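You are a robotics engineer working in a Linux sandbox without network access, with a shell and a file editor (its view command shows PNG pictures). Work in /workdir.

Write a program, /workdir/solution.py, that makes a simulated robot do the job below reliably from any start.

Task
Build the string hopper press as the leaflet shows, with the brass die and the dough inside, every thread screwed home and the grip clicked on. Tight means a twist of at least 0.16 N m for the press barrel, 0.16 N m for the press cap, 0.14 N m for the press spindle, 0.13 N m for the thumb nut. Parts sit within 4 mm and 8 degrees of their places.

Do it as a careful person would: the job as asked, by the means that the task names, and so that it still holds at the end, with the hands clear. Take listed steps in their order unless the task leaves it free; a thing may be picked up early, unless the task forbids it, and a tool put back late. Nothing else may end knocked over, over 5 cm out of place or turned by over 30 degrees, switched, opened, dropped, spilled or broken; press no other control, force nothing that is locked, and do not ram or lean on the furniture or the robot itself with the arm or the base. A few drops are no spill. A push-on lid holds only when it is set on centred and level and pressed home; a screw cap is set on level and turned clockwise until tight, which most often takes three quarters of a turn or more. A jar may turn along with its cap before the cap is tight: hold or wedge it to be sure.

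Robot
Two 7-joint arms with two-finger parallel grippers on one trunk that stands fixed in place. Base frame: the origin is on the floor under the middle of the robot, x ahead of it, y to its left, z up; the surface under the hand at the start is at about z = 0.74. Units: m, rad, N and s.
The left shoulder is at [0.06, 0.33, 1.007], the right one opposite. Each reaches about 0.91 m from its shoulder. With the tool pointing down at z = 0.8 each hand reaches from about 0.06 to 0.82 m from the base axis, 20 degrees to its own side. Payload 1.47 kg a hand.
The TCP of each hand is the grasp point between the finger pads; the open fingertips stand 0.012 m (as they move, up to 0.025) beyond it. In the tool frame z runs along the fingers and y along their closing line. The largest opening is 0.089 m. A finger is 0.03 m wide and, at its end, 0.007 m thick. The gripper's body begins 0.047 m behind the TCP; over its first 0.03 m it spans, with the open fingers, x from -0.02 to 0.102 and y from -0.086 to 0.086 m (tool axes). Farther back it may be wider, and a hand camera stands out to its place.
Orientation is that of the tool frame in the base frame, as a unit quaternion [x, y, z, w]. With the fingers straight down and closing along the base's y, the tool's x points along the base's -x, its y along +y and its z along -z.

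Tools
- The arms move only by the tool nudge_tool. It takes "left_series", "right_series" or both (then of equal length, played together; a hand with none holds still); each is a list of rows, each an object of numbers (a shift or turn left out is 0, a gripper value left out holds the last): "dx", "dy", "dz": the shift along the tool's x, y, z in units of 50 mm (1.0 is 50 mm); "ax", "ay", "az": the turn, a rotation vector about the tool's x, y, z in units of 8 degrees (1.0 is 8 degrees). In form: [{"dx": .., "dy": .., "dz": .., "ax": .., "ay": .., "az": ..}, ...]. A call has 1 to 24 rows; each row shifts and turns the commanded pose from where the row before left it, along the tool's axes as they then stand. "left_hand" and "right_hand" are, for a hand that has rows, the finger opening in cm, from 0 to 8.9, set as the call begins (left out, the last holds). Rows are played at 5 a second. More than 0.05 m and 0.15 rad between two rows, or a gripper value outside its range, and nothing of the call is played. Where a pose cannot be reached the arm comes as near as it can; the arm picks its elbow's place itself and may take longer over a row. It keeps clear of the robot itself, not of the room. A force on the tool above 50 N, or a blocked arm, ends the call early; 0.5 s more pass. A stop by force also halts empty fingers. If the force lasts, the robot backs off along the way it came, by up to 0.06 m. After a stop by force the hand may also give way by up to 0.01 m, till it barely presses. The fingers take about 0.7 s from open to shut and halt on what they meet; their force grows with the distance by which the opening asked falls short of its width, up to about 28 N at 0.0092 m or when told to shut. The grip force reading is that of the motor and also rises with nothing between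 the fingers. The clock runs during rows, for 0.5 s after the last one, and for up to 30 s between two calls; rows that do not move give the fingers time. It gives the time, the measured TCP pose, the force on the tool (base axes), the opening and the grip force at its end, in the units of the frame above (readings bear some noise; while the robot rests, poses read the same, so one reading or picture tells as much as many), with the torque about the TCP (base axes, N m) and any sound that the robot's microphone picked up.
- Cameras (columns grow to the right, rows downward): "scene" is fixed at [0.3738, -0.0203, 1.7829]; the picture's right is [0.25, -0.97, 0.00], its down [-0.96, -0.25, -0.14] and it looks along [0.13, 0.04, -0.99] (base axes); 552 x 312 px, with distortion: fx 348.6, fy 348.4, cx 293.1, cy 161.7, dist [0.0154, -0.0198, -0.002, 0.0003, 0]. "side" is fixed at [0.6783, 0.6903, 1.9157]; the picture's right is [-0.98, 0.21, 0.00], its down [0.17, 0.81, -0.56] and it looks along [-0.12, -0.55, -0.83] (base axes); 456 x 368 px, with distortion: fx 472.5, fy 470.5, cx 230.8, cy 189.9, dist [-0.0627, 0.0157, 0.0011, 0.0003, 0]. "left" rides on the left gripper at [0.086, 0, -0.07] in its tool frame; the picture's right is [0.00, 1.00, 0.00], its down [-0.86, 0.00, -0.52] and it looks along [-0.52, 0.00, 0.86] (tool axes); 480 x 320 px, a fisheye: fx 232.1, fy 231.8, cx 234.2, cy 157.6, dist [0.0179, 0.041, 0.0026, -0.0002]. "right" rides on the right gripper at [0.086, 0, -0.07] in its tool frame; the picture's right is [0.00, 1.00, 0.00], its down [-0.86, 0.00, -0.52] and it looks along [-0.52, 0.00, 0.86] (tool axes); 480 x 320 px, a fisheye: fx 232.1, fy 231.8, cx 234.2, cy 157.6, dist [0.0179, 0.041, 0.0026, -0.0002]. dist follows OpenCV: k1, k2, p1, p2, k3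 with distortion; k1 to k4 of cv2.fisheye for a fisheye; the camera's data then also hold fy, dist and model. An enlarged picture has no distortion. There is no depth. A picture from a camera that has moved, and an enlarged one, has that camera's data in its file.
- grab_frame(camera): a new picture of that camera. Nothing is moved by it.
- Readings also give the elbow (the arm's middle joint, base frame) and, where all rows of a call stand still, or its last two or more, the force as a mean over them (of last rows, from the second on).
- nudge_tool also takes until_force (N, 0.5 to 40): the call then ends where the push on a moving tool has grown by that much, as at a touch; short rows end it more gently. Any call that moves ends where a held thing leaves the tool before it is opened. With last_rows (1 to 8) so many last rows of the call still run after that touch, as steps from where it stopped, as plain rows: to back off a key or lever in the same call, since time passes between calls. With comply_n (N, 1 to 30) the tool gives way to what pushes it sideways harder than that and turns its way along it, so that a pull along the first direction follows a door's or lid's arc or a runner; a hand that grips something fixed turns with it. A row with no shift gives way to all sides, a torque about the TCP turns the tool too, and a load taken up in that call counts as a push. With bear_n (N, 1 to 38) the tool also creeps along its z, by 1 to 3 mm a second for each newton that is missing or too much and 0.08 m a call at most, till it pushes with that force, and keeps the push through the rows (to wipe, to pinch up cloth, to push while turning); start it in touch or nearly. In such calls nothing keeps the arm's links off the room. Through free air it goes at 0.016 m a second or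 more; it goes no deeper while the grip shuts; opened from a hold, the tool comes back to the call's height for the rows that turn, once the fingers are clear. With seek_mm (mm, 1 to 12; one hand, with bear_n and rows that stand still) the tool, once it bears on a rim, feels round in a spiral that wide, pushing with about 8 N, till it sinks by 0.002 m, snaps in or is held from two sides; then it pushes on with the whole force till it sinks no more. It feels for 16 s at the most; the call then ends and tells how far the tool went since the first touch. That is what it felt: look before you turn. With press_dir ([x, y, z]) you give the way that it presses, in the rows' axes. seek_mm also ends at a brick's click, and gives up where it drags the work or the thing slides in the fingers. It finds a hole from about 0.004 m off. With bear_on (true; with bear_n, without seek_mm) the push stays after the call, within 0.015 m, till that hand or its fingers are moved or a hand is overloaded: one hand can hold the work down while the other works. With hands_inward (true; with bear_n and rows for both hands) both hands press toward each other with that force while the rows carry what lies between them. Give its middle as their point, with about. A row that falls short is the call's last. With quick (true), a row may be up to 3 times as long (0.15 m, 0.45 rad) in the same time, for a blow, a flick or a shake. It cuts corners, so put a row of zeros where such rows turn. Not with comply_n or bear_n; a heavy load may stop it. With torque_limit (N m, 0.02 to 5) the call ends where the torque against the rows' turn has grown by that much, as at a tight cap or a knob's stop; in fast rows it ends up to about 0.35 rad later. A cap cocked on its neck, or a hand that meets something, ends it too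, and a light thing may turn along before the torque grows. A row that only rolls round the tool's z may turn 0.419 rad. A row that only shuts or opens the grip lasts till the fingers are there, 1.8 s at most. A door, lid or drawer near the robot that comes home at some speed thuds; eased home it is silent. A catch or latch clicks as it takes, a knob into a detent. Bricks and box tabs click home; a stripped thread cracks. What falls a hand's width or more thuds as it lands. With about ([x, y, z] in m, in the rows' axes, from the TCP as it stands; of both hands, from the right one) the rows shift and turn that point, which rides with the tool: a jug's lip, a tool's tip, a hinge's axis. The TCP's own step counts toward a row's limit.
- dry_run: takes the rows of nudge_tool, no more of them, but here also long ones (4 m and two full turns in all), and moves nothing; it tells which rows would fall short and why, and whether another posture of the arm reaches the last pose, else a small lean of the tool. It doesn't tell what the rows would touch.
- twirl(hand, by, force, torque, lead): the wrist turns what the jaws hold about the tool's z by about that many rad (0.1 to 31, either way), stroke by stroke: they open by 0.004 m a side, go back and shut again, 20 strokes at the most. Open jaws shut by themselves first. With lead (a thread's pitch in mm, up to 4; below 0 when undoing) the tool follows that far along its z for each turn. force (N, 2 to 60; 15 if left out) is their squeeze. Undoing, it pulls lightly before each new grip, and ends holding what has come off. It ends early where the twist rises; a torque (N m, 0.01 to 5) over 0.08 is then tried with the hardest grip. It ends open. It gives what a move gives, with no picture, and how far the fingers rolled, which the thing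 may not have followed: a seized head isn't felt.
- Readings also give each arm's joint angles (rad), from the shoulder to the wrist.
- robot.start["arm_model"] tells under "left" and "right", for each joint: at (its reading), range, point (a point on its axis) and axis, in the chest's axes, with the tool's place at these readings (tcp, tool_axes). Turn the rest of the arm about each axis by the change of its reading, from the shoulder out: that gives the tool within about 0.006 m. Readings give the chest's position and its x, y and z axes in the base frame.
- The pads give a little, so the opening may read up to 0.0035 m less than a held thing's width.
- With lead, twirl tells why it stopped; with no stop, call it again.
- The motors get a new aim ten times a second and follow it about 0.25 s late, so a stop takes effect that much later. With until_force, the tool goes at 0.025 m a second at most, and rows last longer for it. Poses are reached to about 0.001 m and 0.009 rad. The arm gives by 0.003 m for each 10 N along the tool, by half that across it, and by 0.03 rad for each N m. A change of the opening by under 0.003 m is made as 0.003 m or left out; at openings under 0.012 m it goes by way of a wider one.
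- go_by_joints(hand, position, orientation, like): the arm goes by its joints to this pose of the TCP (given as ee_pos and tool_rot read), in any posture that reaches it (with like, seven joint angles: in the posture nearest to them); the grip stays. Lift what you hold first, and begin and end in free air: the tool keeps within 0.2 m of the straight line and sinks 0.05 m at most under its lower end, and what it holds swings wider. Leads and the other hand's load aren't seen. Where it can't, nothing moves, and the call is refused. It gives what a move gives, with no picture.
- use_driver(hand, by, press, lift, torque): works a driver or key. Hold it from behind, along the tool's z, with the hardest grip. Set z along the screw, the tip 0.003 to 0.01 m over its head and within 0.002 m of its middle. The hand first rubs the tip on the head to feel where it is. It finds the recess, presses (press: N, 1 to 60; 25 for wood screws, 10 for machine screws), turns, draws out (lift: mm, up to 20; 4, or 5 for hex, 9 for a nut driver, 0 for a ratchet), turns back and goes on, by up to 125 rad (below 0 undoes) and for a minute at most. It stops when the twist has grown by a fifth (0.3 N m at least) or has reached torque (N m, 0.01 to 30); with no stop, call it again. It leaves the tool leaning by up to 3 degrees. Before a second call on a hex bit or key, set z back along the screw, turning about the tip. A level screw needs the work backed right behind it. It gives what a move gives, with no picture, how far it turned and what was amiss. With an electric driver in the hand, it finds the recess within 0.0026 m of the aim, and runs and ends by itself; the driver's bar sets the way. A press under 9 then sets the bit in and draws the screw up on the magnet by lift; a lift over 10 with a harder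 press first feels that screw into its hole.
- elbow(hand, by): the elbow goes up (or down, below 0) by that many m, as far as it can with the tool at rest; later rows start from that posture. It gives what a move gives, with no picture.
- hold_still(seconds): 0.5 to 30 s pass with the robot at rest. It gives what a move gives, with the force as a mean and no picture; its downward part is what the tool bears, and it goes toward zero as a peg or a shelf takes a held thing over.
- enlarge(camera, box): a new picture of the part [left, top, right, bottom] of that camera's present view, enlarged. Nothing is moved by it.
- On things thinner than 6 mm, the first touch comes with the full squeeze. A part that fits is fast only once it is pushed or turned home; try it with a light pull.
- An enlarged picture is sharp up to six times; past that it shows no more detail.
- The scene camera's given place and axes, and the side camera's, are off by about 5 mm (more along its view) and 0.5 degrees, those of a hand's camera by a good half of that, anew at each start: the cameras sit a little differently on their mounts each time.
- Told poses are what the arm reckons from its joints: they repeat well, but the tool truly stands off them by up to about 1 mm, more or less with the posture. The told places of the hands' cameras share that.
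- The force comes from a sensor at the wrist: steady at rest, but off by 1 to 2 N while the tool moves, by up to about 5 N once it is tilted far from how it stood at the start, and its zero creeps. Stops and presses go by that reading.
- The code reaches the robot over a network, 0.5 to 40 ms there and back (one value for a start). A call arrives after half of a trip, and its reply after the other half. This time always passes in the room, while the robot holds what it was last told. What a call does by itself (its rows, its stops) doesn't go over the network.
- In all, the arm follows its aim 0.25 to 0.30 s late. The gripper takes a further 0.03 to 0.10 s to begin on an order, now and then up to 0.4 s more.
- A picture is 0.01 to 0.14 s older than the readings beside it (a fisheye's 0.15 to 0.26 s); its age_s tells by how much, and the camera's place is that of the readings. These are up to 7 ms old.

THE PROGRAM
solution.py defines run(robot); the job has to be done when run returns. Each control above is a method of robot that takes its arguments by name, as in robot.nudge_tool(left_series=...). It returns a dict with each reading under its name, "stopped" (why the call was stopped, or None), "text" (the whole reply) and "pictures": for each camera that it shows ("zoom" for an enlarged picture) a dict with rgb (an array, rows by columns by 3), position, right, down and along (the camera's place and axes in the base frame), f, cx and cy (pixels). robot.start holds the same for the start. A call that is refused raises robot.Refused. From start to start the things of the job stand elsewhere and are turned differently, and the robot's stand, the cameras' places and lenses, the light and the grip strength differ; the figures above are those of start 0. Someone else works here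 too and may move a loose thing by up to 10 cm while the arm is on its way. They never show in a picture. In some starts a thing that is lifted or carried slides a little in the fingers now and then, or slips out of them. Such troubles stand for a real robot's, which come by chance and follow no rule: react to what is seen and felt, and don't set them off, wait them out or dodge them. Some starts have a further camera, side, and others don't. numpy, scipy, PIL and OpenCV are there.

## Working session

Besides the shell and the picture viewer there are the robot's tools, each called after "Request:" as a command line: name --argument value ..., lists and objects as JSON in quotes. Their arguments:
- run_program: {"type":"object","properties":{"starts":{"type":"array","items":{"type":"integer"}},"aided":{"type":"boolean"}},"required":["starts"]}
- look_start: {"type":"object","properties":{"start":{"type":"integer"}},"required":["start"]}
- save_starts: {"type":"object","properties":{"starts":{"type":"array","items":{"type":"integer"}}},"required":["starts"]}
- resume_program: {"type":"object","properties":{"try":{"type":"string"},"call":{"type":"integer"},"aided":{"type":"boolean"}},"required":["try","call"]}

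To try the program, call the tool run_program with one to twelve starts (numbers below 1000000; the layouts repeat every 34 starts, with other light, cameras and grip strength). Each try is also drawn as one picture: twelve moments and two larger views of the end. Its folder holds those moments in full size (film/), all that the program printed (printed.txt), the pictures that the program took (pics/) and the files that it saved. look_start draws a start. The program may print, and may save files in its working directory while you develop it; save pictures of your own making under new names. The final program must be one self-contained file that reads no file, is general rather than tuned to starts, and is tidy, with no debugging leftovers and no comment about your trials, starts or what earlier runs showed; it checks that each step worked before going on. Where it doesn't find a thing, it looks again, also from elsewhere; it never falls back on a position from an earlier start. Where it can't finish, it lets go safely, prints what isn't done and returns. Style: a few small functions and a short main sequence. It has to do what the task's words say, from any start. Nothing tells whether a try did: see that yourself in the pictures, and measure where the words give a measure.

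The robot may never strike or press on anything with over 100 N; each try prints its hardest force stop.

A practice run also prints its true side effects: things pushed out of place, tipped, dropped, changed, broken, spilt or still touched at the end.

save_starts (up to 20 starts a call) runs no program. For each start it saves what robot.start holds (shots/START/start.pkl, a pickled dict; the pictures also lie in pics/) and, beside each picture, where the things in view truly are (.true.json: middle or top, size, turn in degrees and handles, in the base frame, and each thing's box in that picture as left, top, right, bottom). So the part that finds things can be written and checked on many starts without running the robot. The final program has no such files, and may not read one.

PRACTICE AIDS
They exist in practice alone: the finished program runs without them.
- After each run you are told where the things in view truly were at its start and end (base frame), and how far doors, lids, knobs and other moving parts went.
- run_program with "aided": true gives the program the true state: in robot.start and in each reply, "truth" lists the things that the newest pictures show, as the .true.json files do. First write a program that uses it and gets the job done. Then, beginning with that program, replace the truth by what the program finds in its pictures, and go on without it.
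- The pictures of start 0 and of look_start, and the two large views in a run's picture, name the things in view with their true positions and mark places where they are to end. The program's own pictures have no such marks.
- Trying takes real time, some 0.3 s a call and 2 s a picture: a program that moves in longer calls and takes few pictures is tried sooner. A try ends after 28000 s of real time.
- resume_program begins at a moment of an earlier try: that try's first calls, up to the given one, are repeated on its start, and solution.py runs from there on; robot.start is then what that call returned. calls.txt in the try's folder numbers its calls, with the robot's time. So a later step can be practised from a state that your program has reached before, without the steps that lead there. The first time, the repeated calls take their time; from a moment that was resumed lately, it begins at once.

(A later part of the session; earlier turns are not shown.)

```bash
cd /workdir && cat src/50_job.py
```

```text
# ---------------------------------------------------------------- looking

BOARD_SPOTS = [(0.67, 0.28), (0.67, -0.28), (0.67, 0)]
SURVEYS = ((BOARD_SPOTS, 0), (BOARD_SPOTS[::-1], 0.2), ([(0.76, 0.13), (0.76, -0.13)], 0),
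           ([(0.42, -0.3), (0.42, 0), (0.42, 0.3)], 0), ([(0.62, 0.55), (0.62, -0.55)], 0))


def overviews(cell, spots, back):
    """Pictures of these places on the table, from high above and so far back."""
    points = [np.array([*spot, BOARD_TOP]) for spot in spots]
    offsets = 0.45 * unit(0.45 * Z - (back + np.array([[0], [0.08], [0.16]])) * X)
    return [cell.arms_for(point - MM * Y)[0].look_from(point, 0.27, offsets, np.array([0, 2, 4])) for point in points]


def calibrate(arm):
    """Learns how the hand's camera sits, from pictures of the stand with the wrist turned five ways."""
    neck, views = apply(arm.cell.places[STAND], 0.092 * Z), []
    out = unit((neck - arm.shoulder) * (X + Y))
    for roll, height, back, least in ((-110, 0.06, 0, 0), (0, 0.06, 0, 0), (110, 0.06, 0, 0),
                                      (0, 0.15, 0.05, 0), (0, 0.08, 0, 25)):
        leans = least + np.arange(0, 48, 12)
        axes = turn(np.cross(out, Z) * leans[:, None] * DEG) @ frame(-Z, turn(Z * roll * DEG) @ out)
        arm.go(pose(neck + height * Z - back * out, axes), leans / 10)
        arm.stay(opening=WIDE)
        views.append(arm.look(neck, 0.05))
    arm.lens.correction = np.eye(4)
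    score, where = fit(STAND, arm.cell.places[STAND], views, 0.012, (20, 1, 0.05, 0.01), calibrate=True)
    if score < SURE["iron"]:
        raise Trouble("the stand is not where it was")
    move_press(arm.cell, where)


def move_press(cell, stand):
    shift = stand[:3, 3] - cell.places[STAND][:3, 3]
    cell.places.update({thing: shifted(where, shift) for thing, where in cell.places.items() if cell.on_press(thing)})


def find_loose_things(cell, views):
    """Finds all that is not yet on the press. As long as something is missing, it looks from further
    viewpoints, and thinks again about what it was not sure of."""
    sought = [thing for thing in LOOSE if not cell.on_press(thing)]
    for more in SURVEYS:
        views = views if more is SURVEYS[0] else views + overviews(cell, *more)
        for thing in sought:
            cell.places.pop(thing, None)
        scores = recognise(sought, views, cell.places, cell.refuted)
        if len(scores) == len(sought):
            return
        sought = [thing for thing in sought if scores.get(thing, 0) < 0.8 or thing is STAR_DIE]


def set_up(cell):
    """Finds everything, and has both cameras calibrated."""
    cell.places = {TABLE: pose(TABLE_TOP * Z)}
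    views = overviews(cell, *SURVEYS[0])
    learn_board_colour(views)
    cell.places[STAND] = cell.places[LEGS] = find_stand(views)
    cell.places.update(find_furniture(views))
    for arm in cell.arms[::-1]:
        calibrate(arm)
    cell.places[BOARD] = cell.places[SOCKET] = fit(BOARD, cell.places[BOARD], views, 0.01, (30, 0.01, 0.01, 10))[1]
    find_loose_things(cell, views)


def survey(cell):
    """Finds the press and the loose things anew."""
    views = overviews(cell, *SURVEYS[0])
    stand = find_stand(views, cell.places[STAND])
    if norm((stand - cell.places[STAND])[:2, 3]) > 2.5 * MM:
        move_press(cell, stand)
        inspect(cell.arms[1], STAND)
    find_loose_things(cell, views)


def close_views(arm, thing):
    """Two pictures of the thing from near by, each aslant to its axis."""
    where = arm.cell.places[thing]
    middle, skin = apply(where, thing.middle), apply(where, thing.skin)
    upper = skin[np.argsort(-skin[:, 2])[:len(skin) // 3:3]]
    offsets = np.vstack([0.23 * (heading(np.arange(12) * 30 * DEG) * np.sin(tilt) + Z * np.cos(tilt))
                         for tilt in np.array([25, 38, 50]) * DEG])
    slant = np.arccos(np.abs(unit(offsets) @ where[:3, 2]))
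    costs = (np.abs(slant - 38 * DEG) / (25 * DEG) + 0.4 * arm.cell.chance.random(len(offsets))
             + 6 * hidden(upper, middle + offsets, arm.cell.all_but(thing)))
    one = arm.look_from(middle, thing.radius + 0.02, offsets, costs)
    costs += np.maximum(55 * DEG - angle_between(offsets, one.eye - middle), 0) / (8 * DEG)
    return [one, arm.look_from(middle, thing.radius + 0.02, offsets, costs)]


def sightings(cell, thing, views):
    """Rated poses of a thing that was last seen loose, or on the press; there it is likeliest upright."""
    where = cell.places[thing]
    if thing is STAND or not cell.on_press(thing):
        return candidates(thing, views, cell.places, 0 if thing is STAND else 5, [where])
    found = candidates(thing, views, cell.places, 0, [] if thing in cell.mounted else [where])
    for height, angle in itertools.product({thing.seat, thing.home}, range(-36, 37, 18) if thing.folds else [0]):
        upright = pose(seat(cell, thing, height)[:3, 3], frame(Z, turn(Z * angle * DEG) @ where[:3, 0]))
        score, upright = fit(thing, upright, views, 3.5 * MM, (1.5, 2, 0.3, 10))
        found.append((score + 0.12, thing, upright))
    lowest = apply(seat(cell, thing, thing.home - 3.5), thing.middle)[2]
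    return [(score - 0.4 * (apply(where, thing.middle)[2] < lowest), thing, where) for score, _, where in found]


def inspect(arm, thing):
    """Measures the thing's pose from near by, and that of its loose neighbours."""
    cell, views = arm.cell, close_views(arm, thing)
    score, _, where = max(sightings(cell, thing, views), key=first)
    if score < SURE[thing.stuff]:
        if thing not in cell.mounted:
            cell.refuted.append((thing, apply(cell.places.pop(thing), thing.middle)))
        raise Trouble(f"the {thing.name} is not where it was")
    if thing is STAND:
        return move_press(cell, where)
    if thing is DOUGH and where[:3, 2] @ (unit(arm.shoulder - where[:3, 3]) * (X + Y) / 2 + Z) < 0:
        where = flipped(thing, where)
    cell.places[thing] = where
    for other, at in cell.all_but(thing).items():
        if other in LOOSE and not cell.on_press(other) and norm((at - where)[:3, 3]) < 0.1:
            score, at = fit(other, at, views, 5 * MM, (3, 1, 3, 3))
            if score > SURE[other.stuff] + 0.15:
                cell.places[other] = at


def is_at(cell, part, height, within):
    """Whether the part was seen upright on the press at that height, within so many mm."""
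    where = cell.places[part]
    off = where[:3, 3] - seat(cell, part, height)[:3, 3]
    tilt = angle_between(where[:3, 2], Z) / DEG
    return norm(off[:2]) < 3.5 * MM and abs(off[2]) < within * MM and tilt < (13 if part.radius < 0.02 or part is CRANK else 7)


def measure_load(arm):
    """Finds how the part sits in the fingers: it may have slid on their pads, or swung between them.
    The further a pose is from the expected one, the more clearly the picture has to show it."""
    def belief(sighting):
        score, where = sighting
        slide = norm(apply(where @ inverse(held), pinch) - pinch)
        return score - angle_between(where[:3, 2], held[:3, 2]) / (60 * DEG) - slide / 0.05

    part, held, closing = arm.load.part, arm.held, arm.tool[:3, 1]
    views = [arm.look(apply(held, part.middle), part.radius + 0.012)]
    pinch = apply(arm.tool, (fingertip(arm.opening) - 0.008) * Z)
    slid = [shifted(turned(held, closing * angle * DEG, pinch), -drop * MM * Z)
            for angle in range(-24, 25, 12) for drop in (0, 5, 10)]
    where = max((fit(part, guess, views, 4 * MM, (2, 0.3, 1, 5), closing) for guess in slid), key=belief)[1]
    arm.load = arm.load._replace(grip=inverse(where) @ arm.tool)


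def measure_press(arm, part):
    """Measures, from where the hand is, the part onto which this one goes."""
    cell, below = arm.cell, part.onto
    view = arm.look(seat(cell, part, part.sunk)[:3, 3], 0.045)
    score, where = fit(below, cell.places[below], [view], 4 * MM, (3, 0.3, 0.01, 1))
    if score < SURE[below.stuff] - 0.15:
        raise Trouble(f"the {below.name} is not where it was")
    cell.places[below] = where


# ---------------------------------------------------------------- handling

def come_to(arm, tool):
    """Travels to a pose that has been planned as free."""
    arm.other.park()
    joints, awkward = arm.solve(tool[None])
    if np.isinf(awkward[0]):
        raise Trouble(f"out of the {arm.name} arm's reach")
    arm.travel(joints[0])


def approach(arm, hold):
    """Brings the open fingers round the part, after a last look at it."""
    part, places = hold.part, arm.cell.places
    arm.stay(opening=hold.opening)
    come_to(arm, backed(places[part] @ hold.grip, STANDOFF))
    arm.stay()
    view = arm.look(apply(places[part], part.middle), part.radius + 0.012)
    score, places[part] = fit(part, places[part], [view], 3 * MM, (2, 0.3, 0.5, 1))
    if score < SURE[part.stuff] - 0.15:
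        raise Trouble(f"the {part.name} is not where it was")
    goal = places[part] @ hold.grip
    arm.line(backed(goal, STANDOFF - 0.01))
    if arm.line(goal, step=0.005, until_force=5) and norm((arm.tool - goal)[:3, 3]) > 2.5 * MM:
        raise Trouble(f"the fingers met something beside the {part.name}")


def grasp(arm, hold):
    """Takes hold of the part; the dough gently."""
    approach(arm, hold)
    soft = hold.part is DOUGH
    if arm.stay(2, opening=hold.width - 4.6 * MM if soft else 0):
        arm.stay(2, opening=hold.width - 4.6 * MM if soft else 0)
    if arm.read("grip_force") < 1 if soft else not -4.5 * MM < arm.opening - hold.width < 2.5 * MM:
        arm.stay(opening=hold.opening)
        raise Trouble(f"the fingers missed the {hold.part.name}")
    arm.load = hold._replace(grip=inverse(arm.cell.places.pop(hold.part)) @ arm.tool)


def back_off(arm):
    """Draws the empty hand back. If the fingers catch on something, it tries them narrower and wider."""
    goal, opening = backed(arm.tool, STANDOFF), arm.opening
    for change in (0, -0.008, 0.01):
        if change:
            arm.stay(2, opening=np.clip(opening + change, 0, WIDE))
        if not arm.line(goal, step=0.005, until_force=7):
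            return
    raise Trouble(f"the {arm.name} hand is caught")


def release(arm):
    """Lets go of the load and backs off."""
    hold, arm.cell.places[arm.load.part] = arm.load, arm.held
    arm.load = None
    arm.stay(2, opening=hold.opening)
    back_off(arm)


def pick(cell, part):
    """Lifts the part with the arm that can do so best, and gives that arm."""
    ways = []
    for arm in cell.arms_for(cell.places[part][:3, 3]):
        arm.other.park()
        cost, hold = plan_hold(arm, part)
        if hold and cost < 8 and part is not STAND and plan_seat(arm, hold) is None:
            cost += 8
        ways.append((cost + len(ways), arm, hold))
        if cost < 6.5:
            break
    _, arm, hold = min(ways, key=first)
    if hold is None:
        raise Trouble(f"no way to take hold of the {part.name}")
    grasp(arm, hold)
    if part is not STAND:
        arm.line(shifted(arm.tool, LIFT * Z), step=0.012)
    return arm


def set_down(arm):
    """Puts the load on a free spot, turned as far toward upright as the wrist allows."""
    goal = plan_rest(arm) @ arm.load.grip
    come_to(arm, shifted(goal, LIFT * Z))
    arm.line(shifted(goal, 0.012 * Z), step=0.012)
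    arm.line(shifted(goal, -2 * MM * Z), step=0.004, until_force=3.5)
    release(arm)


def lower(arm, goal):
    """Lowers the load gently into its place, feeling round for it if it meets the rim. Tells whether it sank."""
    part = arm.load.part
    for force in (2, 3, 4):
        if force > 2:
            arm.stay(3, bear_n=force, seek_mm=4, press_dir=(-Z @ arm.tool[:3, :3]).tolist())
        height = arm.held[2, 3] - goal[2, 3] + (part.sunk == part.seat) * 7.5 * MM
        arm.line(shifted(arm.tool, -height * Z), step=MM, until_force=force)
        off = (arm.held - goal)[:3, 3]
        if off[2] < 2.6 * MM or norm(off[:2]) > 3.5 * MM:
            return norm(off[:2]) < 3.5 * MM and off[2] > -6.5 * MM
    return False


def hover(arm, goal):
    """Carries the load to near its place on the press, such that the camera sees both."""
    part, grip = arm.load[:2]
    entry = shifted(goal, (part.entry - part.sunk) * MM * Z)
    steps = np.linspace(-0.1, 0.1, 9)
    shifts = np.array(list(itertools.product(steps, steps, (0.03, 0.06))))
    tools = shifted(entry @ grip, shifts)
    rim = apply(inverse(tools), entry[:3, 3] + circle(part.bands[0].radius * MM + 0.004, -0.005, 0.01))
    in_hand = {hand_shape(round(arm.opening / MM))[0]: np.eye(4), part: inverse(grip)}
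    astray = angle_between(rim.mean(axis=1) - arm.camera[:3, 3], arm.camera[:3, 2]) / (29 * DEG)
    arm.go(tools, 7 * hidden(rim, arm.camera[:3, 3], in_hand, 3 * MM) + astray**4 + norm(shifts) / 0.05)
    arm.stay()


def set_on(arm, goal):
    """Sets the load on the press, near the goal. Beside the press, both are measured from the one camera."""
    cell, part = arm.cell, arm.load.part
    rise = (part.entry - part.sunk) * MM
    for twist in (0, 4, -4, 0):
        hover(arm, goal)
        if part is not DOUGH and arm.opening > 9 * MM:  # else it is squeezed out of shape, or hidden by the fingers
            measure_load(arm)
        if not arm.loaded or angle_between(arm.held[:3, 2], Z) > 30 * DEG:
            raise Trouble(f"the {part.name} has slipped in the fingers")
        measure_press(arm, part)
        poses = seats(cell, part)[0]
        goal = poses[(poses[:, :3, 0] @ arm.held[:3, 0]).argmax()]
        goal = pose(goal[:3, 3], goal[:3, :3] @ turn(Z * twist * DEG) if part is CRANK else frame(Z, arm.held[:3, 0]))
        for height in (rise + 0.025, rise + 6 * MM, rise + 4 * MM):
            arm.line(shifted(goal @ arm.load.grip, height * Z), step=0.012)
        if lower(arm, goal):
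            release(arm)
            cell.places[part] = shifted(goal, (part.seat - part.sunk) * MM * Z)
            return
        arm.line(shifted(arm.tool, (rise + 0.02) * Z), step=0.012)
    raise Trouble(f"the {part.name} does not go on")


def bring_near(cell):
    """Slides the stand, which is too heavy to lift, as far as it takes to work on it from above."""
    for _ in range(3):
        shift, height = plan_slide(cell), cell.places[STAND][2, 3]
        if not shift.any():
            return
        arm = pick(cell, STAND)
        try:
            arm.line(shifted(arm.tool, shift + 3 * MM * unit(shift)), step=0.008)
        finally:
            cell.places[LEGS] = pose([*arm.held[:2, 3], height])
            release(arm)
            cell.places[STAND] = cell.places[LEGS]
        inspect(arm, STAND)


def from_above(cell, part, grip, width):
    """The arm and the hold, turned about the part's axis, with which the part is best reached from above."""
    grips, opening = spins(24) @ grip, min(width + 0.012, WIDE)
    for arm in sorted(cell.arms, key=lambda arm: norm(arm.tool[:3, 3] - cell.places[part][:3, 3])):
        arm.other.park()
        tools = cell.places[part] @ grips
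        cost, k = choose(arm, tools, np.abs(arm.solve(tools)[0][:, 6]) / 2, width, opening, cell.all_but(part))
        if np.isfinite(cost):
            return arm, Hold(part, grips[k], width, opening)
    raise Trouble(f"the {part.name} is out of reach")


def screw(cell, part):
    """Turns the part till it is tight. Gives the arm that did so."""
    band = part.bands[0]
    height = max(band.low + 1.5, band.high - 22) * MM + fingertip(2 * band.radius * MM)
    arm, hold = from_above(cell, part, pose(height * Z, frame(-Z, X)), 2 * band.radius * MM)
    approach(arm, hold)
    start = arm.tool
    for _ in range(4):
        text = cell.call("twirl", hand=arm.name, by=20, force=20, torque=part.twist, lead=part.pitch)["text"]
        if "stopped" in text:
            break
    cell.places[part] = shifted(cell.places[part], (arm.tool - start)[2, 3] * Z)
    back_off(arm)
    if "rose to the torque" not in text:
        raise Trouble(f"the {part.name} does not get tight")
    return arm


def click(cell, part):
    """Presses the part down with shut fingers till it is heard to snap. Gives the arm that did so."""
    arm, hold = from_above(cell, part, pose((part.hull[:, 2].max() + 0.008 + fingertip(0)) * Z, frame(-Z, X)), 0)
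    above = cell.places[part] @ hold.grip
    arm.stay(opening=0)
    come_to(arm, backed(above, STANDOFF))
    arm.line(above, step=0.012)
    for force in (14, 24, 36):
        if "snap" not in cell.heard:
            arm.line(shifted(above, -0.03 * Z), step=0.002, until_force=force)
            arm.line(above, step=0.005)
    arm.line(backed(above, STANDOFF), step=0.015)
    if "snap" not in cell.heard:
        raise Trouble(f"the {part.name} does not click")
    return arm


# ---------------------------------------------------------------- the job

def may_roll_off(cell, part):
    """Whether the part lies on its round side at the board's far edge, where a jog would send it out of reach."""
    where = cell.places[part]
    gap = apply(inverse(cell.places[BOARD]) @ where, part.middle)[0] - BOARD.hull[:, 0].max()
    return part in (BARREL, DOUGH, GRIP) and abs(where[2, 2]) < 0.5 and abs(gap) < 0.015


def lies_behind(cell, part):
    """Whether the part lies so far behind the press that this, half built, would be in the arm's way."""
    middle = apply(cell.places[part], part.middle)
    shoulder = cell.arms_for(middle)[0].shoulder
    way = (middle - shoulder) * (X + Y)
    aside = np.cross(unit(way), cell.places[STAND][:3, 3] - shoulder)[2]
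    return part not in (DIE, BARREL) and norm(way) > 0.77 and abs(aside) < 0.08


def fetch(cell, at_risk):
    """Takes the parts that are at this risk to free spots."""
    for part in PARTS:
        if part in cell.places and at_risk(cell, part):
            inspect(cell.arms_for(cell.places[part][:3, 3])[0], part)
            set_down(pick(cell, part))


def place(cell, part):
    """Gets the part from wherever it lies to its seat on the press."""
    if part not in cell.places:
        cell.places[part] = seat(cell, part, part.seat)
    arm = cell.arms_for(cell.places[part][:3, 3])[0]
    for _ in range(6):
        inspect(arm, part)
        if is_at(cell, part, (part.seat + part.home) / 2, 3 + (part.seat - part.home) / 2):
            return
        arm = pick(cell, part)
        goal = plan_seat(arm, arm.load)
        if goal is None:
            set_down(arm)
        else:
            set_on(arm, goal)
    raise Trouble(f"the {part.name} does not stay in place")


def mount(cell, part):
    """Does one step of the leaflet and checks it."""
    if part is GRIP:
        inspect(cell.arms[1], CRANK)
    place(cell, part)
    if part.pitch or part is GRIP:
        cell.places[part] = pose(cell.places[part][:3, 3], frame(Z, cell.places[part][:3, 0]))
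        inspect((screw if part.pitch else click)(cell, part), part)
        if not is_at(cell, part, part.home, 2.5):
            raise Trouble(f"the {part.name} is not home")
    if part is not CRANK:
        cell.places[part] = pose(cell.places[part][:3, 3], frame(Z, cell.places[part][:3, 0]))
    cell.mounted.append(part)


def check_threads(cell):
    """Tries the thumb nut once more: its twist passes through every thread of the press."""
    screw(cell, NUT)


def clear_hands(cell):
    """Sets down what the hands hold and parks them."""
    for arm in cell.arms:
        if np.abs(arm.joints - PARKED).max() > 0.3:
            if arm.loaded:
                arm.line(shifted(arm.tool, 0.03 * Z), step=0.012)
                set_down(arm)
            elif arm.tool[2, 3] < 1.05:
                arm.load = None
                back_off(arm)
            arm.load = None
            arm.park()


def persist(cell, step, *arguments):
    """Does a step; after a mishap, clears the hands, looks round and does it again. Tells whether it worked."""
    for attempt in range(12):
        try:
            if attempt:
                clear_hands(cell)
                if step is not set_up:
                    survey(cell)
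            step(cell, *arguments)
            return True
        except Exception as trouble:
            print(f"Trouble: {trouble}")
    return False


def run(robot):
    cell = Cell(robot)
    if persist(cell, set_up):
        persist(cell, fetch, may_roll_off)
        persist(cell, bring_near)
        persist(cell, fetch, lies_behind)
        if all(persist(cell, mount, part) for part in PARTS) and not persist(cell, check_threads):
            print("Not done: the last check that the threads are tight")
    persist(cell, clear_hands)
    for part in PARTS:
        if part not in cell.mounted:
            print(f"Not done: the {part.name} is not mounted")
```

```bash
cd /workdir && cat src/30_arm.py src/40_plan.py
```

```text
# ---------------------------------------------------------------- the arms

PARKED = np.array([-0.5, -0.6, 0, 2.0, 0, 1.7, 0])
WIDE = 0.088


class Hold(NamedTuple):
    """A way to hold a part: the tool's pose in the part's frame, the width that is pinched, and the
    opening with which the fingers come and go."""
    part: Part
    grip: np.ndarray
    width: float
    opening: float


class Cell:
    """The robot's last reading, what it has heard, where the things were last seen, which of them
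    belong to the press by now, and where a close look did not find a thing."""

    def __init__(self, robot):
        self.robot, self.reading, self.heard = robot, robot.start, ""
        self.places = {TABLE: pose(TABLE_TOP * Z)}
        self.mounted, self.refuted = [STAND, LEGS], []
        self.chance = np.random.default_rng(0)
        self.arms = [Arm(self, "left"), Arm(self, "right")]

    def call(self, control, **arguments):
        reply = getattr(self.robot, control)(**arguments)
        self.reading = {**self.reading, **reply}
        self.heard += " ".join(line for line in reply["text"].splitlines() if "heard" in line)
        return reply

    def all_but(self, *things):
        return {thing: where for thing, where in self.places.items() if thing not in things}

    def on_press(self, thing):
        known = thing in PARTS and thing in self.places
        return thing in self.mounted or known and apply(self.places[thing], thing.middle)[2] > BOARD_TOP + 0.07

    def arms_for(self, point):
        """Both arms, the nearer one first."""
        return sorted(self.arms, key=lambda arm: norm(arm.shoulder - point))


def camera_pose(picture):
    axes = np.column_stack([picture["right"], picture["down"], picture["along"]])
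    return pose(picture["position"], Rotation.from_matrix(axes).as_matrix())


class Arm:
    """One arm with its hand, the hand's camera, and its load (a Hold) if it has one."""

    def __init__(self, cell, name):
        self.cell, self.name, self.load = cell, name, None
        model = cell.reading["arm_model"][name]
        chest = pose(cell.reading["chest position"], np.transpose(cell.reading["chest axes"]))
        self.zero, self.limits = np.array(model["at"]), np.array(model["range"]).T
        self.pivots, self.axles = apply(chest, np.array(model["point"])), unit(model["axis"] @ chest[:3, :3].T)
        self.home = chest @ pose(model["tcp"], Rotation.from_matrix(np.transpose(model["tool_axes"])).as_matrix())
        self.shoulder = self.pivots[1]
        self.fisheye, self.lens = cell.reading["pictures"][name], Lens()
        self.camera = inverse(self.tool) @ camera_pose(self.fisheye)

    @property
    def other(self):
        return next(arm for arm in self.cell.arms if arm is not self)

    def read(self, key):
        return np.array(self.cell.reading[f"{self.name}_{key}"])

    @property
    def tool(self):
        return pose(self.read("ee_pos"), Rotation.from_quat(self.read("tool_rot")).as_matrix())

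    @property
    def opening(self):
        return float(self.read("gripper_width"))

    @property
    def joints(self):
        return self.read("joint angles")

    @property
    def loaded(self):
        """Whether the load is still felt in the fingers."""
        return self.load is not None and self.opening > 2.5 * MM and self.read("grip_force") > 0.5

    @property
    def held(self):
        """The load's pose."""
        return self.tool @ inverse(self.load.grip)

    def forward(self, joints):
        """The tool's poses, and the joints' places and axes, for rows of joint angles."""
        axes, shift, pivots, axles = np.tile(np.eye(3), (len(joints), 1, 1)), 0, [], []
        for pivot, axle, angles in zip(self.pivots, self.axles, (joints - self.zero).T):
            pivots.append(axes @ pivot + shift)
            axles.append(axes @ axle)
            axes = axes @ turn(angles[:, None] * axle)
            shift = pivots[-1] - axes @ pivot
        return pose(shift, axes) @ self.home, np.stack(pivots, axis=1), np.stack(axles, axis=1)

    def solve(self, goals, seed=None):
        """Joint angles for a stack of poses, elbow up, and how awkward they are (infinite: out of reach)."""
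        joints = np.tile([0, 0.2, 0, 1.6, 0, 1.2, 0.0], (len(goals), 1)) if seed is None else seed.copy()
        if seed is None:
            wrists = goals[:, :3, 3] - 0.25 * goals[:, :3, 2] - self.shoulder
            joints[:, 0] = np.arctan2(wrists[:, 1], wrists[:, 0]) * self.axles[0, 2]
            tools, _, axles = self.forward(joints)
            joints[:, 6] = turn_between(tools, goals)[:, 2] * np.sum(axles[:, 6] * tools[:, :3, 2], axis=1)
        for count in range(24):
            tools, pivots, axles = self.forward(joints)
            twist = (tools[:, :3, :3] @ turn_between(tools, goals)[..., None])[..., 0]
            error = np.hstack([goals[:, :3, 3] - tools[:, :3, 3], twist / 4])[..., None]
            effect = np.concatenate([np.cross(axles, tools[:, None, :3, 3] - pivots), axles / 4], axis=2)
            effect[:, 2] = 0
            step = (effect @ np.linalg.solve(effect.swapaxes(1, 2) @ effect + 4e-4 * np.eye(6), error))[..., 0]
            joints += step / np.maximum(1, np.abs(step).max(axis=1, keepdims=True) / 0.4)
        joints = (joints + np.pi) % (2 * np.pi) - np.pi
        slack = np.minimum(joints - self.limits[0], self.limits[1] - joints).min(axis=1)
        slack = np.min([slack, joints[:, 3] - 0.4, np.abs(joints[:, 5]) - 0.15, 1.7 - np.abs(joints[:, 0])], axis=0)
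        reached = (norm(error[..., 0]) < MM) & (slack > 0.1)
        return joints, np.where(reached, 0.1 / np.maximum(slack, 0.1), np.inf)

    def limbs(self, joints):
        """Balls that stand for the forearm, the wrist's joint and the housing behind the hand."""
        tools, pivots, axles = self.forward(joints)
        wrist, across = pivots[:, 5], axles[:, 5] * (1 if self.name == "right" else -1)
        along = axles[:, 4] * np.sum(axles[:, 4] * (pivots[:, 3] - wrist), axis=1, keepdims=True)
        housing = apply(tools, np.outer([-0.17, -0.21, -0.25], Z)).swapaxes(0, 1)
        forearm = [wrist + share * along for share in (0.4, 0.55, 0.7, 0.85, 1)]
        joint = [wrist + share * along + side * across for share, side in ((0, 0.03), (0, -0.05), (0.2, -0.05))]
        balls = [*forearm, *joint, (wrist + housing[-1]) / 2 + 0.015 * across, *housing]
        return np.stack(balls, axis=1), np.repeat([0.065, 0.054, 0.05], [5, 3, 4])

    def room(self, joints, opening, things, load=None, tools=None, thin=1):
        """For rows of joint angles: how far the arm, the hand and its load keep from these things
        and from the other arm."""
        _, points, margins = hand_shape(round(opening / MM))
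        points, margins = points[::thin], margins[::thin]
        if load:
            points = np.vstack([points, apply(inverse(load.grip), load.part.skin)])
            margins = np.pad(margins, (0, len(points) - len(margins)))
        points = apply(self.forward(joints)[0] if tools is None else tools, points)
        balls, radii = self.limbs(joints)
        others = np.vstack([self.other.limbs(self.other.joints[None])[0][0], apply(self.other.tool, -0.06 * Z)])
        apart = norm(np.concatenate([balls, points[:, ::40]], axis=1)[:, :, None] - others).min(axis=(1, 2)) - 0.15
        return np.min([(distance_to(things, points, 0.03) - margins).min(axis=1), apart,
                       (distance_to(things, balls, 0.1) - radii).min(axis=1)], axis=0)

    def play(self, poses, opening=None, **options):
        """Moves the tool through these poses, one a row. Gives the reason if that ended early."""
        poses = np.array([self.tool, *poses])
        steps = inverse(poses[:-1]) @ poses[1:]
        values = np.hstack([steps[:, :3, 3] / 0.05, turn_between(poses[:-1], poses[1:]) / (8 * DEG)])
        rows = [dict(zip(("dx", "dy", "dz", "ax", "ay", "az"), row)) for row in values.tolist()]
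        if opening is not None:
            options[self.name + "_hand"] = float(opening * 100)
        for start in range(0, len(rows), 24):
            stopped = self.cell.call("nudge_tool", **{self.name + "_series": rows[start:start + 24]}, **options)["stopped"]
            if stopped:
                return stopped

    def line(self, goal, step=0.03, **options):
        """Moves straight to the goal. With options such as until_force the move may end early."""
        start, vector = self.tool, turn_between(self.tool, goal)
        count = int(max(norm(goal[:3, 3] - start[:3, 3]) / step, norm(vector) / 0.14)) + 1
        shares = np.arange(1, count + 1)[:, None] / count
        stopped = self.play(pose(start[:3, 3] + shares * (goal - start)[:3, 3], start[:3, :3] @ turn(shares * vector)),
                            **options)
        if stopped and "as was asked" not in stopped:
            raise Trouble(stopped)
        return stopped

    def stay(self, rows=1, **options):
        return self.play([self.tool] * rows, **options)

    def swing(self, joints, splits=3):
        """Goes straight in joint space by the robot's own control; if that refuses, in halves, or row by row."""
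        goal = self.forward(joints[None])[0][0]
        try:
            stopped = self.cell.call("go_by_joints", hand=self.name, position=goal[:3, 3].tolist(), like=joints.tolist(),
                                     orientation=Rotation.from_matrix(goal[:3, :3]).as_quat().tolist())["stopped"]
        except self.cell.robot.Refused:
            if np.abs(joints - self.joints).max() > 0.6 and splits:
                self.swing((self.joints + joints) / 2, splits - 1)
                return self.swing(joints, splits - 1)
            stopped = self.play(self.forward(spaced(self.joints, joints, 0.05)[1:])[0])
        if stopped:
            raise Trouble(stopped)

    def detours(self, joints):
        """No detour, or one by a posture above this one, drawn back toward the shoulder."""
        tool = self.forward(joints[None])[0][0]
        back = unit((self.shoulder - tool[:3, 3]) * (X + Y))
        goals = shifted(tool, np.array([(0.06, 0.01), (0.13, 0.05), (0.22, 0.12), (0.03, 0.12)]) @ [Z, back])
        found, costs = self.solve(goals, np.tile(joints * [1, 1, 0, 1, 1, 1, 1], (len(goals), 1)))
        return [[]] + [[posture] for posture in found[np.isfinite(costs)]]

    def travel(self, joints):
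        """Goes to these joint angles by the shortest way that keeps well clear of everything, or else by
        the widest. Near its ends a way may be as narrow as they are."""
        ways = itertools.product(self.detours(self.joints), ([], [PARKED]), self.detours(joints))
        routes = [np.array([self.joints, *up, *via, *down, joints]) for up, via, down in ways]
        best = (-np.inf, None)
        for route in sorted(routes, key=lambda route: norm(np.diff(route[:, :4], axis=0)).sum() + 0.1 * len(route)):
            path = np.vstack([spaced(a, b, 0.04) for a, b in zip(route, route[1:])])
            room = self.room(path, self.opening, self.cell.places, self.load, thin=3)
            widening = np.arange(len(path)) * MM
            wanted = np.minimum(room[0] + widening, room[-1] + widening[::-1]).clip(max=20 * MM)
            if room.min() > min(room[0], room[-1], 10 * MM) - MM:
                best = max(best, ((room - wanted).min(), route), key=first)
            if best[0] > -MM:
                break
        if best[1] is None:
            raise Trouble(f"no free way for the {self.name} arm")
        for posture in best[1][1:]:
            self.swing(posture)

    def go(self, goals, costs=0):
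        """Travels to the easiest of these poses that is free and lies under nothing."""
        self.other.park()
        joints, awkward = self.solve(goals)
        raised = self.solve(shifted(goals, 0.03 * Z), joints)[0]
        costs = costs + awkward + 0.15 * np.abs(joints - self.joints).max(axis=1)
        for k in np.argsort(costs)[:np.isfinite(costs).sum()]:
            room = self.room(np.array([joints[k], raised[k]]), self.opening, self.cell.places, self.load, thin=3)
            if room.min() > 15 * MM:
                return self.travel(joints[k])
        raise Trouble(f"no free pose for the {self.name} arm")

    def park(self):
        if np.abs(self.joints - PARKED).max() > 0.3:
            self.travel(PARKED)

    def look(self, point, radius):
        """An enlarged picture of what lies within that radius of the point."""
        ray = apply(inverse(self.tool @ self.camera @ self.lens.correction), point)
        off, fisheye = angle_between(ray, Z), self.fisheye
        bent = off * np.polyval([*fisheye["dist"][::-1], 1], off**2)
        middle = unit(ray[:2]) * bent * fisheye["f"] + [fisheye["cx"], fisheye["cy"]]
        half = np.clip(np.arctan(radius / norm(ray)) * fisheye["f"], 27, 150)
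        middle = np.clip(middle, half, np.array(fisheye["rgb"].shape[1::-1]) - half)
        reply = self.cell.call("enlarge", camera=self.name, box=[int(v) for v in (*middle - half, *middle + half)])
        picture = reply["pictures"]["zoom"]
        told = pose(apply(self.tool, self.camera[:3, 3]), camera_pose(picture)[:3, :3])
        return View(colours(picture["rgb"]), self.lens, told, picture["f"],
                    np.array([picture["cx"], picture["cy"]]), (hand_shape(round(self.opening / MM))[0], self.tool),
                    {**self.cell.places, self.load.part: self.held} if self.load else self.cell.places)

    def look_from(self, point, radius, offsets, costs=0):
        """Looks at the point from the easiest of these offsets, with the hand wide open."""
        cameras = np.array([pose(point + offset, frame(-offset)) for offset in offsets])[:, None] @ spins(12)
        self.go(cameras.reshape(-1, 4, 4) @ inverse(self.camera), np.repeat(costs + np.zeros(len(offsets)), 12))
        self.stay(opening=WIDE)
        return self.look(point, radius)


# ---------------------------------------------------------------- choosing how to hold a part

STANDOFF, LIFT = 0.05, 0.05
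SLANTS = pose(axes=turn(np.arange(-75, 76, 5)[:, None] * DEG * Y) @ frame(-Z, X))


def backed(tools, distance):
    return tools @ pose(-distance * Z)


@cache
def pinches(part, band):
    """Tool poses, in the part's frame, that pinch it at this band; how insecure each is; and the cost
    of setting the part down from it."""
    tip, step = fingertip(2 * band.radius * MM), max((band.high - band.low) / 20, 1) * MM
    line = spaced(np.array([band.x, 0, band.low]) * MM, np.array([band.x, 0, band.high]) * MM, step / 2)
    centre = pose(line.mean(axis=0), turn(Z * 90 * DEG * band.lengthwise))
    slants = pose(axes=turn(np.arange(-180, 180, 15)[:, None] * DEG * Y) @ frame(-Z, X))
    offsets = np.array(list(itertools.product(range(-28, 29, 4), [0], range(-20, 24)))) * step
    grips = (centre @ slants[:, None] @ pose(offsets - tip * Z)).reshape(-1, 4, 4)
    local = apply(inverse(grips), line)
    depth = tip - local[..., 2]
    touching = (np.abs(local[..., 0]) < 14 * MM) & (depth > 0) & (depth < 26 * MM)
    count, deepest = touching.sum(axis=1) + 1e-9, (depth * touching).max(axis=1) + 1e-9
    contact, aside = touching @ line / count[:, None], np.abs(np.sum(local[..., 0] * touching, axis=1)) / count
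    costs = (10 * MM / (count * step))**2 + (5 * MM / deepest)**2 + norm(contact - part.middle) / 0.05 + aside / 0.025
    hand, points, _ = hand_shape(round(2 * band.radius + 3))
    for back in (0, 10 * MM, 20 * MM):
        grips, costs = grips[costs < 4.5], costs[costs < 4.5]
        gaps = np.minimum(hand.distance(apply(inverse(backed(grips, back)), part.skin)).min(axis=1),
                          part.distance(apply(backed(grips, back), points[points[:, 2] > tip - 0.04])).min(axis=1))
        costs[gaps < 1.1 * MM] = np.inf
    grips, costs = grips[costs < 4.5], costs[costs < 4.5]
    turns = centre @ spins(2 if part.folds == 1 else 24) @ inverse(centre)
    resting = resting_costs(part, grips, 2 * band.radius * MM)[0].min(axis=1)
    return (turns[:, None] @ grips).reshape(-1, 4, 4), *np.tile([costs, resting], len(turns))


def resting_costs(part, grips, width):
    """For each grip and each of the tool's slants: the cost of setting the part down so, which is
    least for its best way of resting, and the height from which it has to be let go."""
    _, points, margins = hand_shape(round(width / MM))
    ups = SLANTS[:, 2, :3]
    underside = (apply(inverse(grips), part.skin) @ ups.T).min(axis=1)
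    drops = np.maximum(underside - (points @ ups.T - margins[:, None]).min(axis=0) + 2.5 * MM, 0)
    up = (grips[:, :3, :3] @ ups.T).swapaxes(1, 2)[:, :, None]
    off = angle_between(up, part.rests[:, 2]) if part.folds == 1 else np.abs(angle_between(up, Z) - part.tilts)
    topples = angle_between(up[:, :, 0], Z) > part.tilts[part.tilts < 100 * DEG].max() + 10 * DEG
    costs = off[..., 0] / (18 * DEG) + off.min(axis=-1) / (8 * DEG) + 12 * topples
    return costs + drops / (3 * MM) + lean_costs(SLANTS, 77) / 2, drops


def awkwardness(arm, tools):
    """Roughly how hard each of many poses is to reach."""
    keys = np.round(tools[:, :3] * [20, 20, 20, 40]).reshape(-1, 12)
    _, samples, kinds = np.unique(keys, axis=0, return_index=True, return_inverse=True)
    return arm.solve(tools[samples])[1][kinds]


def choose(arm, tools, costs, width, opening, things):
    """The cost and number of the pose to which the open hand can best come, there to shut to this
    width and lift. The cost is infinite if there is none."""
    order, corners = np.flatnonzero(np.isfinite(costs)), hand_shape(round(width / MM))[0].hull
    order = np.concatenate([chunk[distance_to(things, apply(tools[chunk], corners), 2 * MM).min(axis=1) > MM]
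                            for chunk in np.array_split(order, len(order) // 2000 + 1)])
    bounds = costs[order] + awkwardness(arm, tools[order])
    order, bounds, best = order[np.argsort(bounds)], np.sort(bounds), (np.inf, None)
    for start in range(0, min(np.isfinite(bounds).sum(), 6000), 60):
        if bounds[start] > best[0] - 0.3:
            break
        chunk = order[start:start + 60]
        joints, awkward = arm.solve(tools[chunk])
        for aloof in (backed(tools[chunk], STANDOFF), shifted(tools[chunk], LIFT * Z)):
            awkward = np.maximum(awkward, arm.solve(aloof, joints)[1])
        room = np.min([arm.room(joints, gape, things, tools=poses) for gape, poses in (
            (width, tools[chunk]), (opening, tools[chunk]), (opening, backed(tools[chunk], 0.015)),
            (opening, backed(tools[chunk], STANDOFF)), (width, shifted(tools[chunk], 0.02 * Z)))], axis=0)
        awkward += 0.15 * np.abs(joints - arm.joints).max(axis=1)
        totals = costs[chunk] + awkward + np.where(room > MM, (2 * MM / np.maximum(room, MM))**2, np.inf)
        best = min(best, (totals.min(), chunk[totals.argmin()]), key=first)
    return best


def lean_costs(tools, most):
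    lean = angle_between(tools[..., :3, 2], -Z)
    return np.where(lean < most * DEG, (lean / (45 * DEG))**2, np.inf)


def seat(cell, part, height):
    """The pose of the part on the press, with its underside at that height in mm."""
    below = cell.places[part.onto]
    spot = apply(below, np.array([PIN, 0, 20]) * MM) if part is GRIP else below[:3, 3]
    return pose([*spot[:2], cell.places[STAND][2, 3] + height * MM], frame(Z, below[:3, 0]))


def seats(cell, part):
    """The turns in which the part can be set on, and what speaks against each."""
    poses = seat(cell, part, part.sunk) @ spins(4 if part is CRANK else 12)
    return poses, (1 + poses[:, 0, 0]) * (part is CRANK)


def mounting_costs(part, grips, width):
    """How hard it is to set the part on with these grips; the camera has to look down on it."""
    lowest = (grips[..., 2, :3] @ hand_shape(round(width / MM))[0].hull[:32].T).min(axis=-1) + grips[..., 2, 3]
    sight = angle_between(grips[..., :3, :3] @ [-0.77, 0, 0.63], -Z)
    return np.where((lowest > (part.free + 1.2) * MM) & (sight < 70 * DEG), lean_costs(grips, 77), np.inf)


def onward_costs(arm, part, grips, width):
    """What it takes to carry the part to the press and set it on, from each of these grips."""
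    costs = mounting_costs(part, grips, width)
    direct = np.isfinite(costs)
    poses, against = seats(arm.cell, part)
    costs[direct] += np.min([awkwardness(arm, shifted(where, LIFT * Z) @ grips[direct]) + cost
                             for where, cost in zip(poses, against)], axis=0)
    return costs


def plan_hold(arm, part):
    """The cost of the best way to pick the part up, and that way."""
    where, best = arm.cell.places[part], (np.inf, None)
    level = np.eye(4) if part.folds == 1 else inverse(where) @ pose(where[:3, 3], frame(where[:3, 2], Z + 0.01 * X))
    for (gap, tight), (rank, band) in itertools.product(((12, 0), (7, 2.5)), enumerate(part.bands)):
        width = 2 * band.radius * MM
        grips, costs, resting = pinches(part, band)
        grips = level @ grips
        costs = costs + lean_costs(where @ grips, 62) + 1.5 * rank + tight
        grips, costs, resting = (values[costs < best[0]] for values in (grips, costs, resting))
        if part is not STAND:
            costs = costs + np.minimum(onward_costs(arm, part, grips, width), 6 + resting)
        opening = min(width + gap * MM, WIDE)
        cost, k = choose(arm, where @ grips, np.where(costs < best[0], costs, np.inf), width, opening, arm.cell.all_but(part))
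        if cost < best[0]:
            best = cost, Hold(part, grips[k], width, opening)
    return best


def plan_seat(arm, hold):
    """The pose in which to set the part on the press, if it can be as it is held."""
    part, grip, width, opening = hold
    poses, against = seats(arm.cell, part)
    ways = against + mounting_costs(replace(part, free=part.free - 2), grip, width)
    cost, k = choose(arm, shifted(poses @ grip, 2 * MM * Z), ways, width, opening, arm.cell.all_but(part))
    return poses[k] if np.isfinite(cost) else None


def free_spot(arm, radius):
    """A level place with room round it, near the hand and in reach of both arms."""
    places = arm.cell.places
    spots = np.array(list(itertools.product(np.arange(0.3, 0.7, 0.02), np.arange(-0.45, 0.45, 0.02), [BOARD_TOP])))
    heights = np.array([[floor(places, spot + offset) for offset in circle(radius + 0.015, 0, radius)] for spot in spots])
    crowding = np.maximum(radius + 0.07 - distance_to(arm.cell.all_but(TABLE, BOARD), spots + 0.01 * Z, 0.2), 0)
    costs = (np.ptp(heights, axis=1) * 200 + crowding * 20 + norm(spots - arm.tool[:3, 3])
             + sum(3 * np.maximum(np.abs(norm((spots - each.shoulder)[:, :2]) - 0.5) - 0.1, 0) for each in arm.cell.arms))
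    return np.r_[spots[costs.argmin(), :2], heights[costs.argmin()].max()]


def plan_rest(arm):
    """The pose in which to set the load down: as near to its best way of resting as can be."""
    part, grip, width, opening = arm.load
    costs, drops = (np.tile(values[0], 12) for values in resting_costs(part, grip[None], width))
    axes = (spins(12)[:, None] @ SLANTS @ inverse(grip)).reshape(-1, 4, 4)[:, :3, :3]
    poses = shifted(part.resting(axes, free_spot(arm, part.radius)), drops[:, None] * Z)
    cost, k = choose(arm, poses @ grip, costs, width, opening, arm.cell.places)
    if np.isinf(cost):
        raise Trouble(f"no place to set the {part.name} down")
    return poses[k]


def plan_slide(cell):
    """The shift on the board that brings the stand best into reach: of one arm at least, and above all of
    the right one. It is zero if there is little to gain."""
    stand = cell.places[STAND][:3, 3]
    shifts = np.array(list(itertools.product(range(-30, 11), range(-30, 31), [0]))) * 5 * MM
    spots = (stand + shifts) * (X + Y)
    left, right = (norm(spots - arm.shoulder * (X + Y)) for arm in cell.arms)
    beyond = np.maximum([left - 0.66, right - 0.625, np.minimum(left, right) - 0.625], 0)
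    costs = np.dot([4, 6, 16], beyond) + norm(shifts) + 0.09 * shifts.any(axis=1)
    paths = stand + shifts[:, None] * np.linspace(0, 1, 16)[:, None] + 5 * MM * Z
    room = distance_to(cell.all_but(TABLE, BOARD, STAND, LEGS), paths, 0.1)
    feet = apply(inverse(cell.places[BOARD]), spots + TABLE_TOP * Z)[:, None] + circle(0.065, 0.005, 0.03)
    free = (room.min(axis=1) >= min(0.088, room[0, 0] - MM)) & (BOARD.distance(feet).max(axis=1) < MM)
    return shifts[np.argmin(np.where(free | ~shifts.any(axis=1), costs, np.inf))]
```

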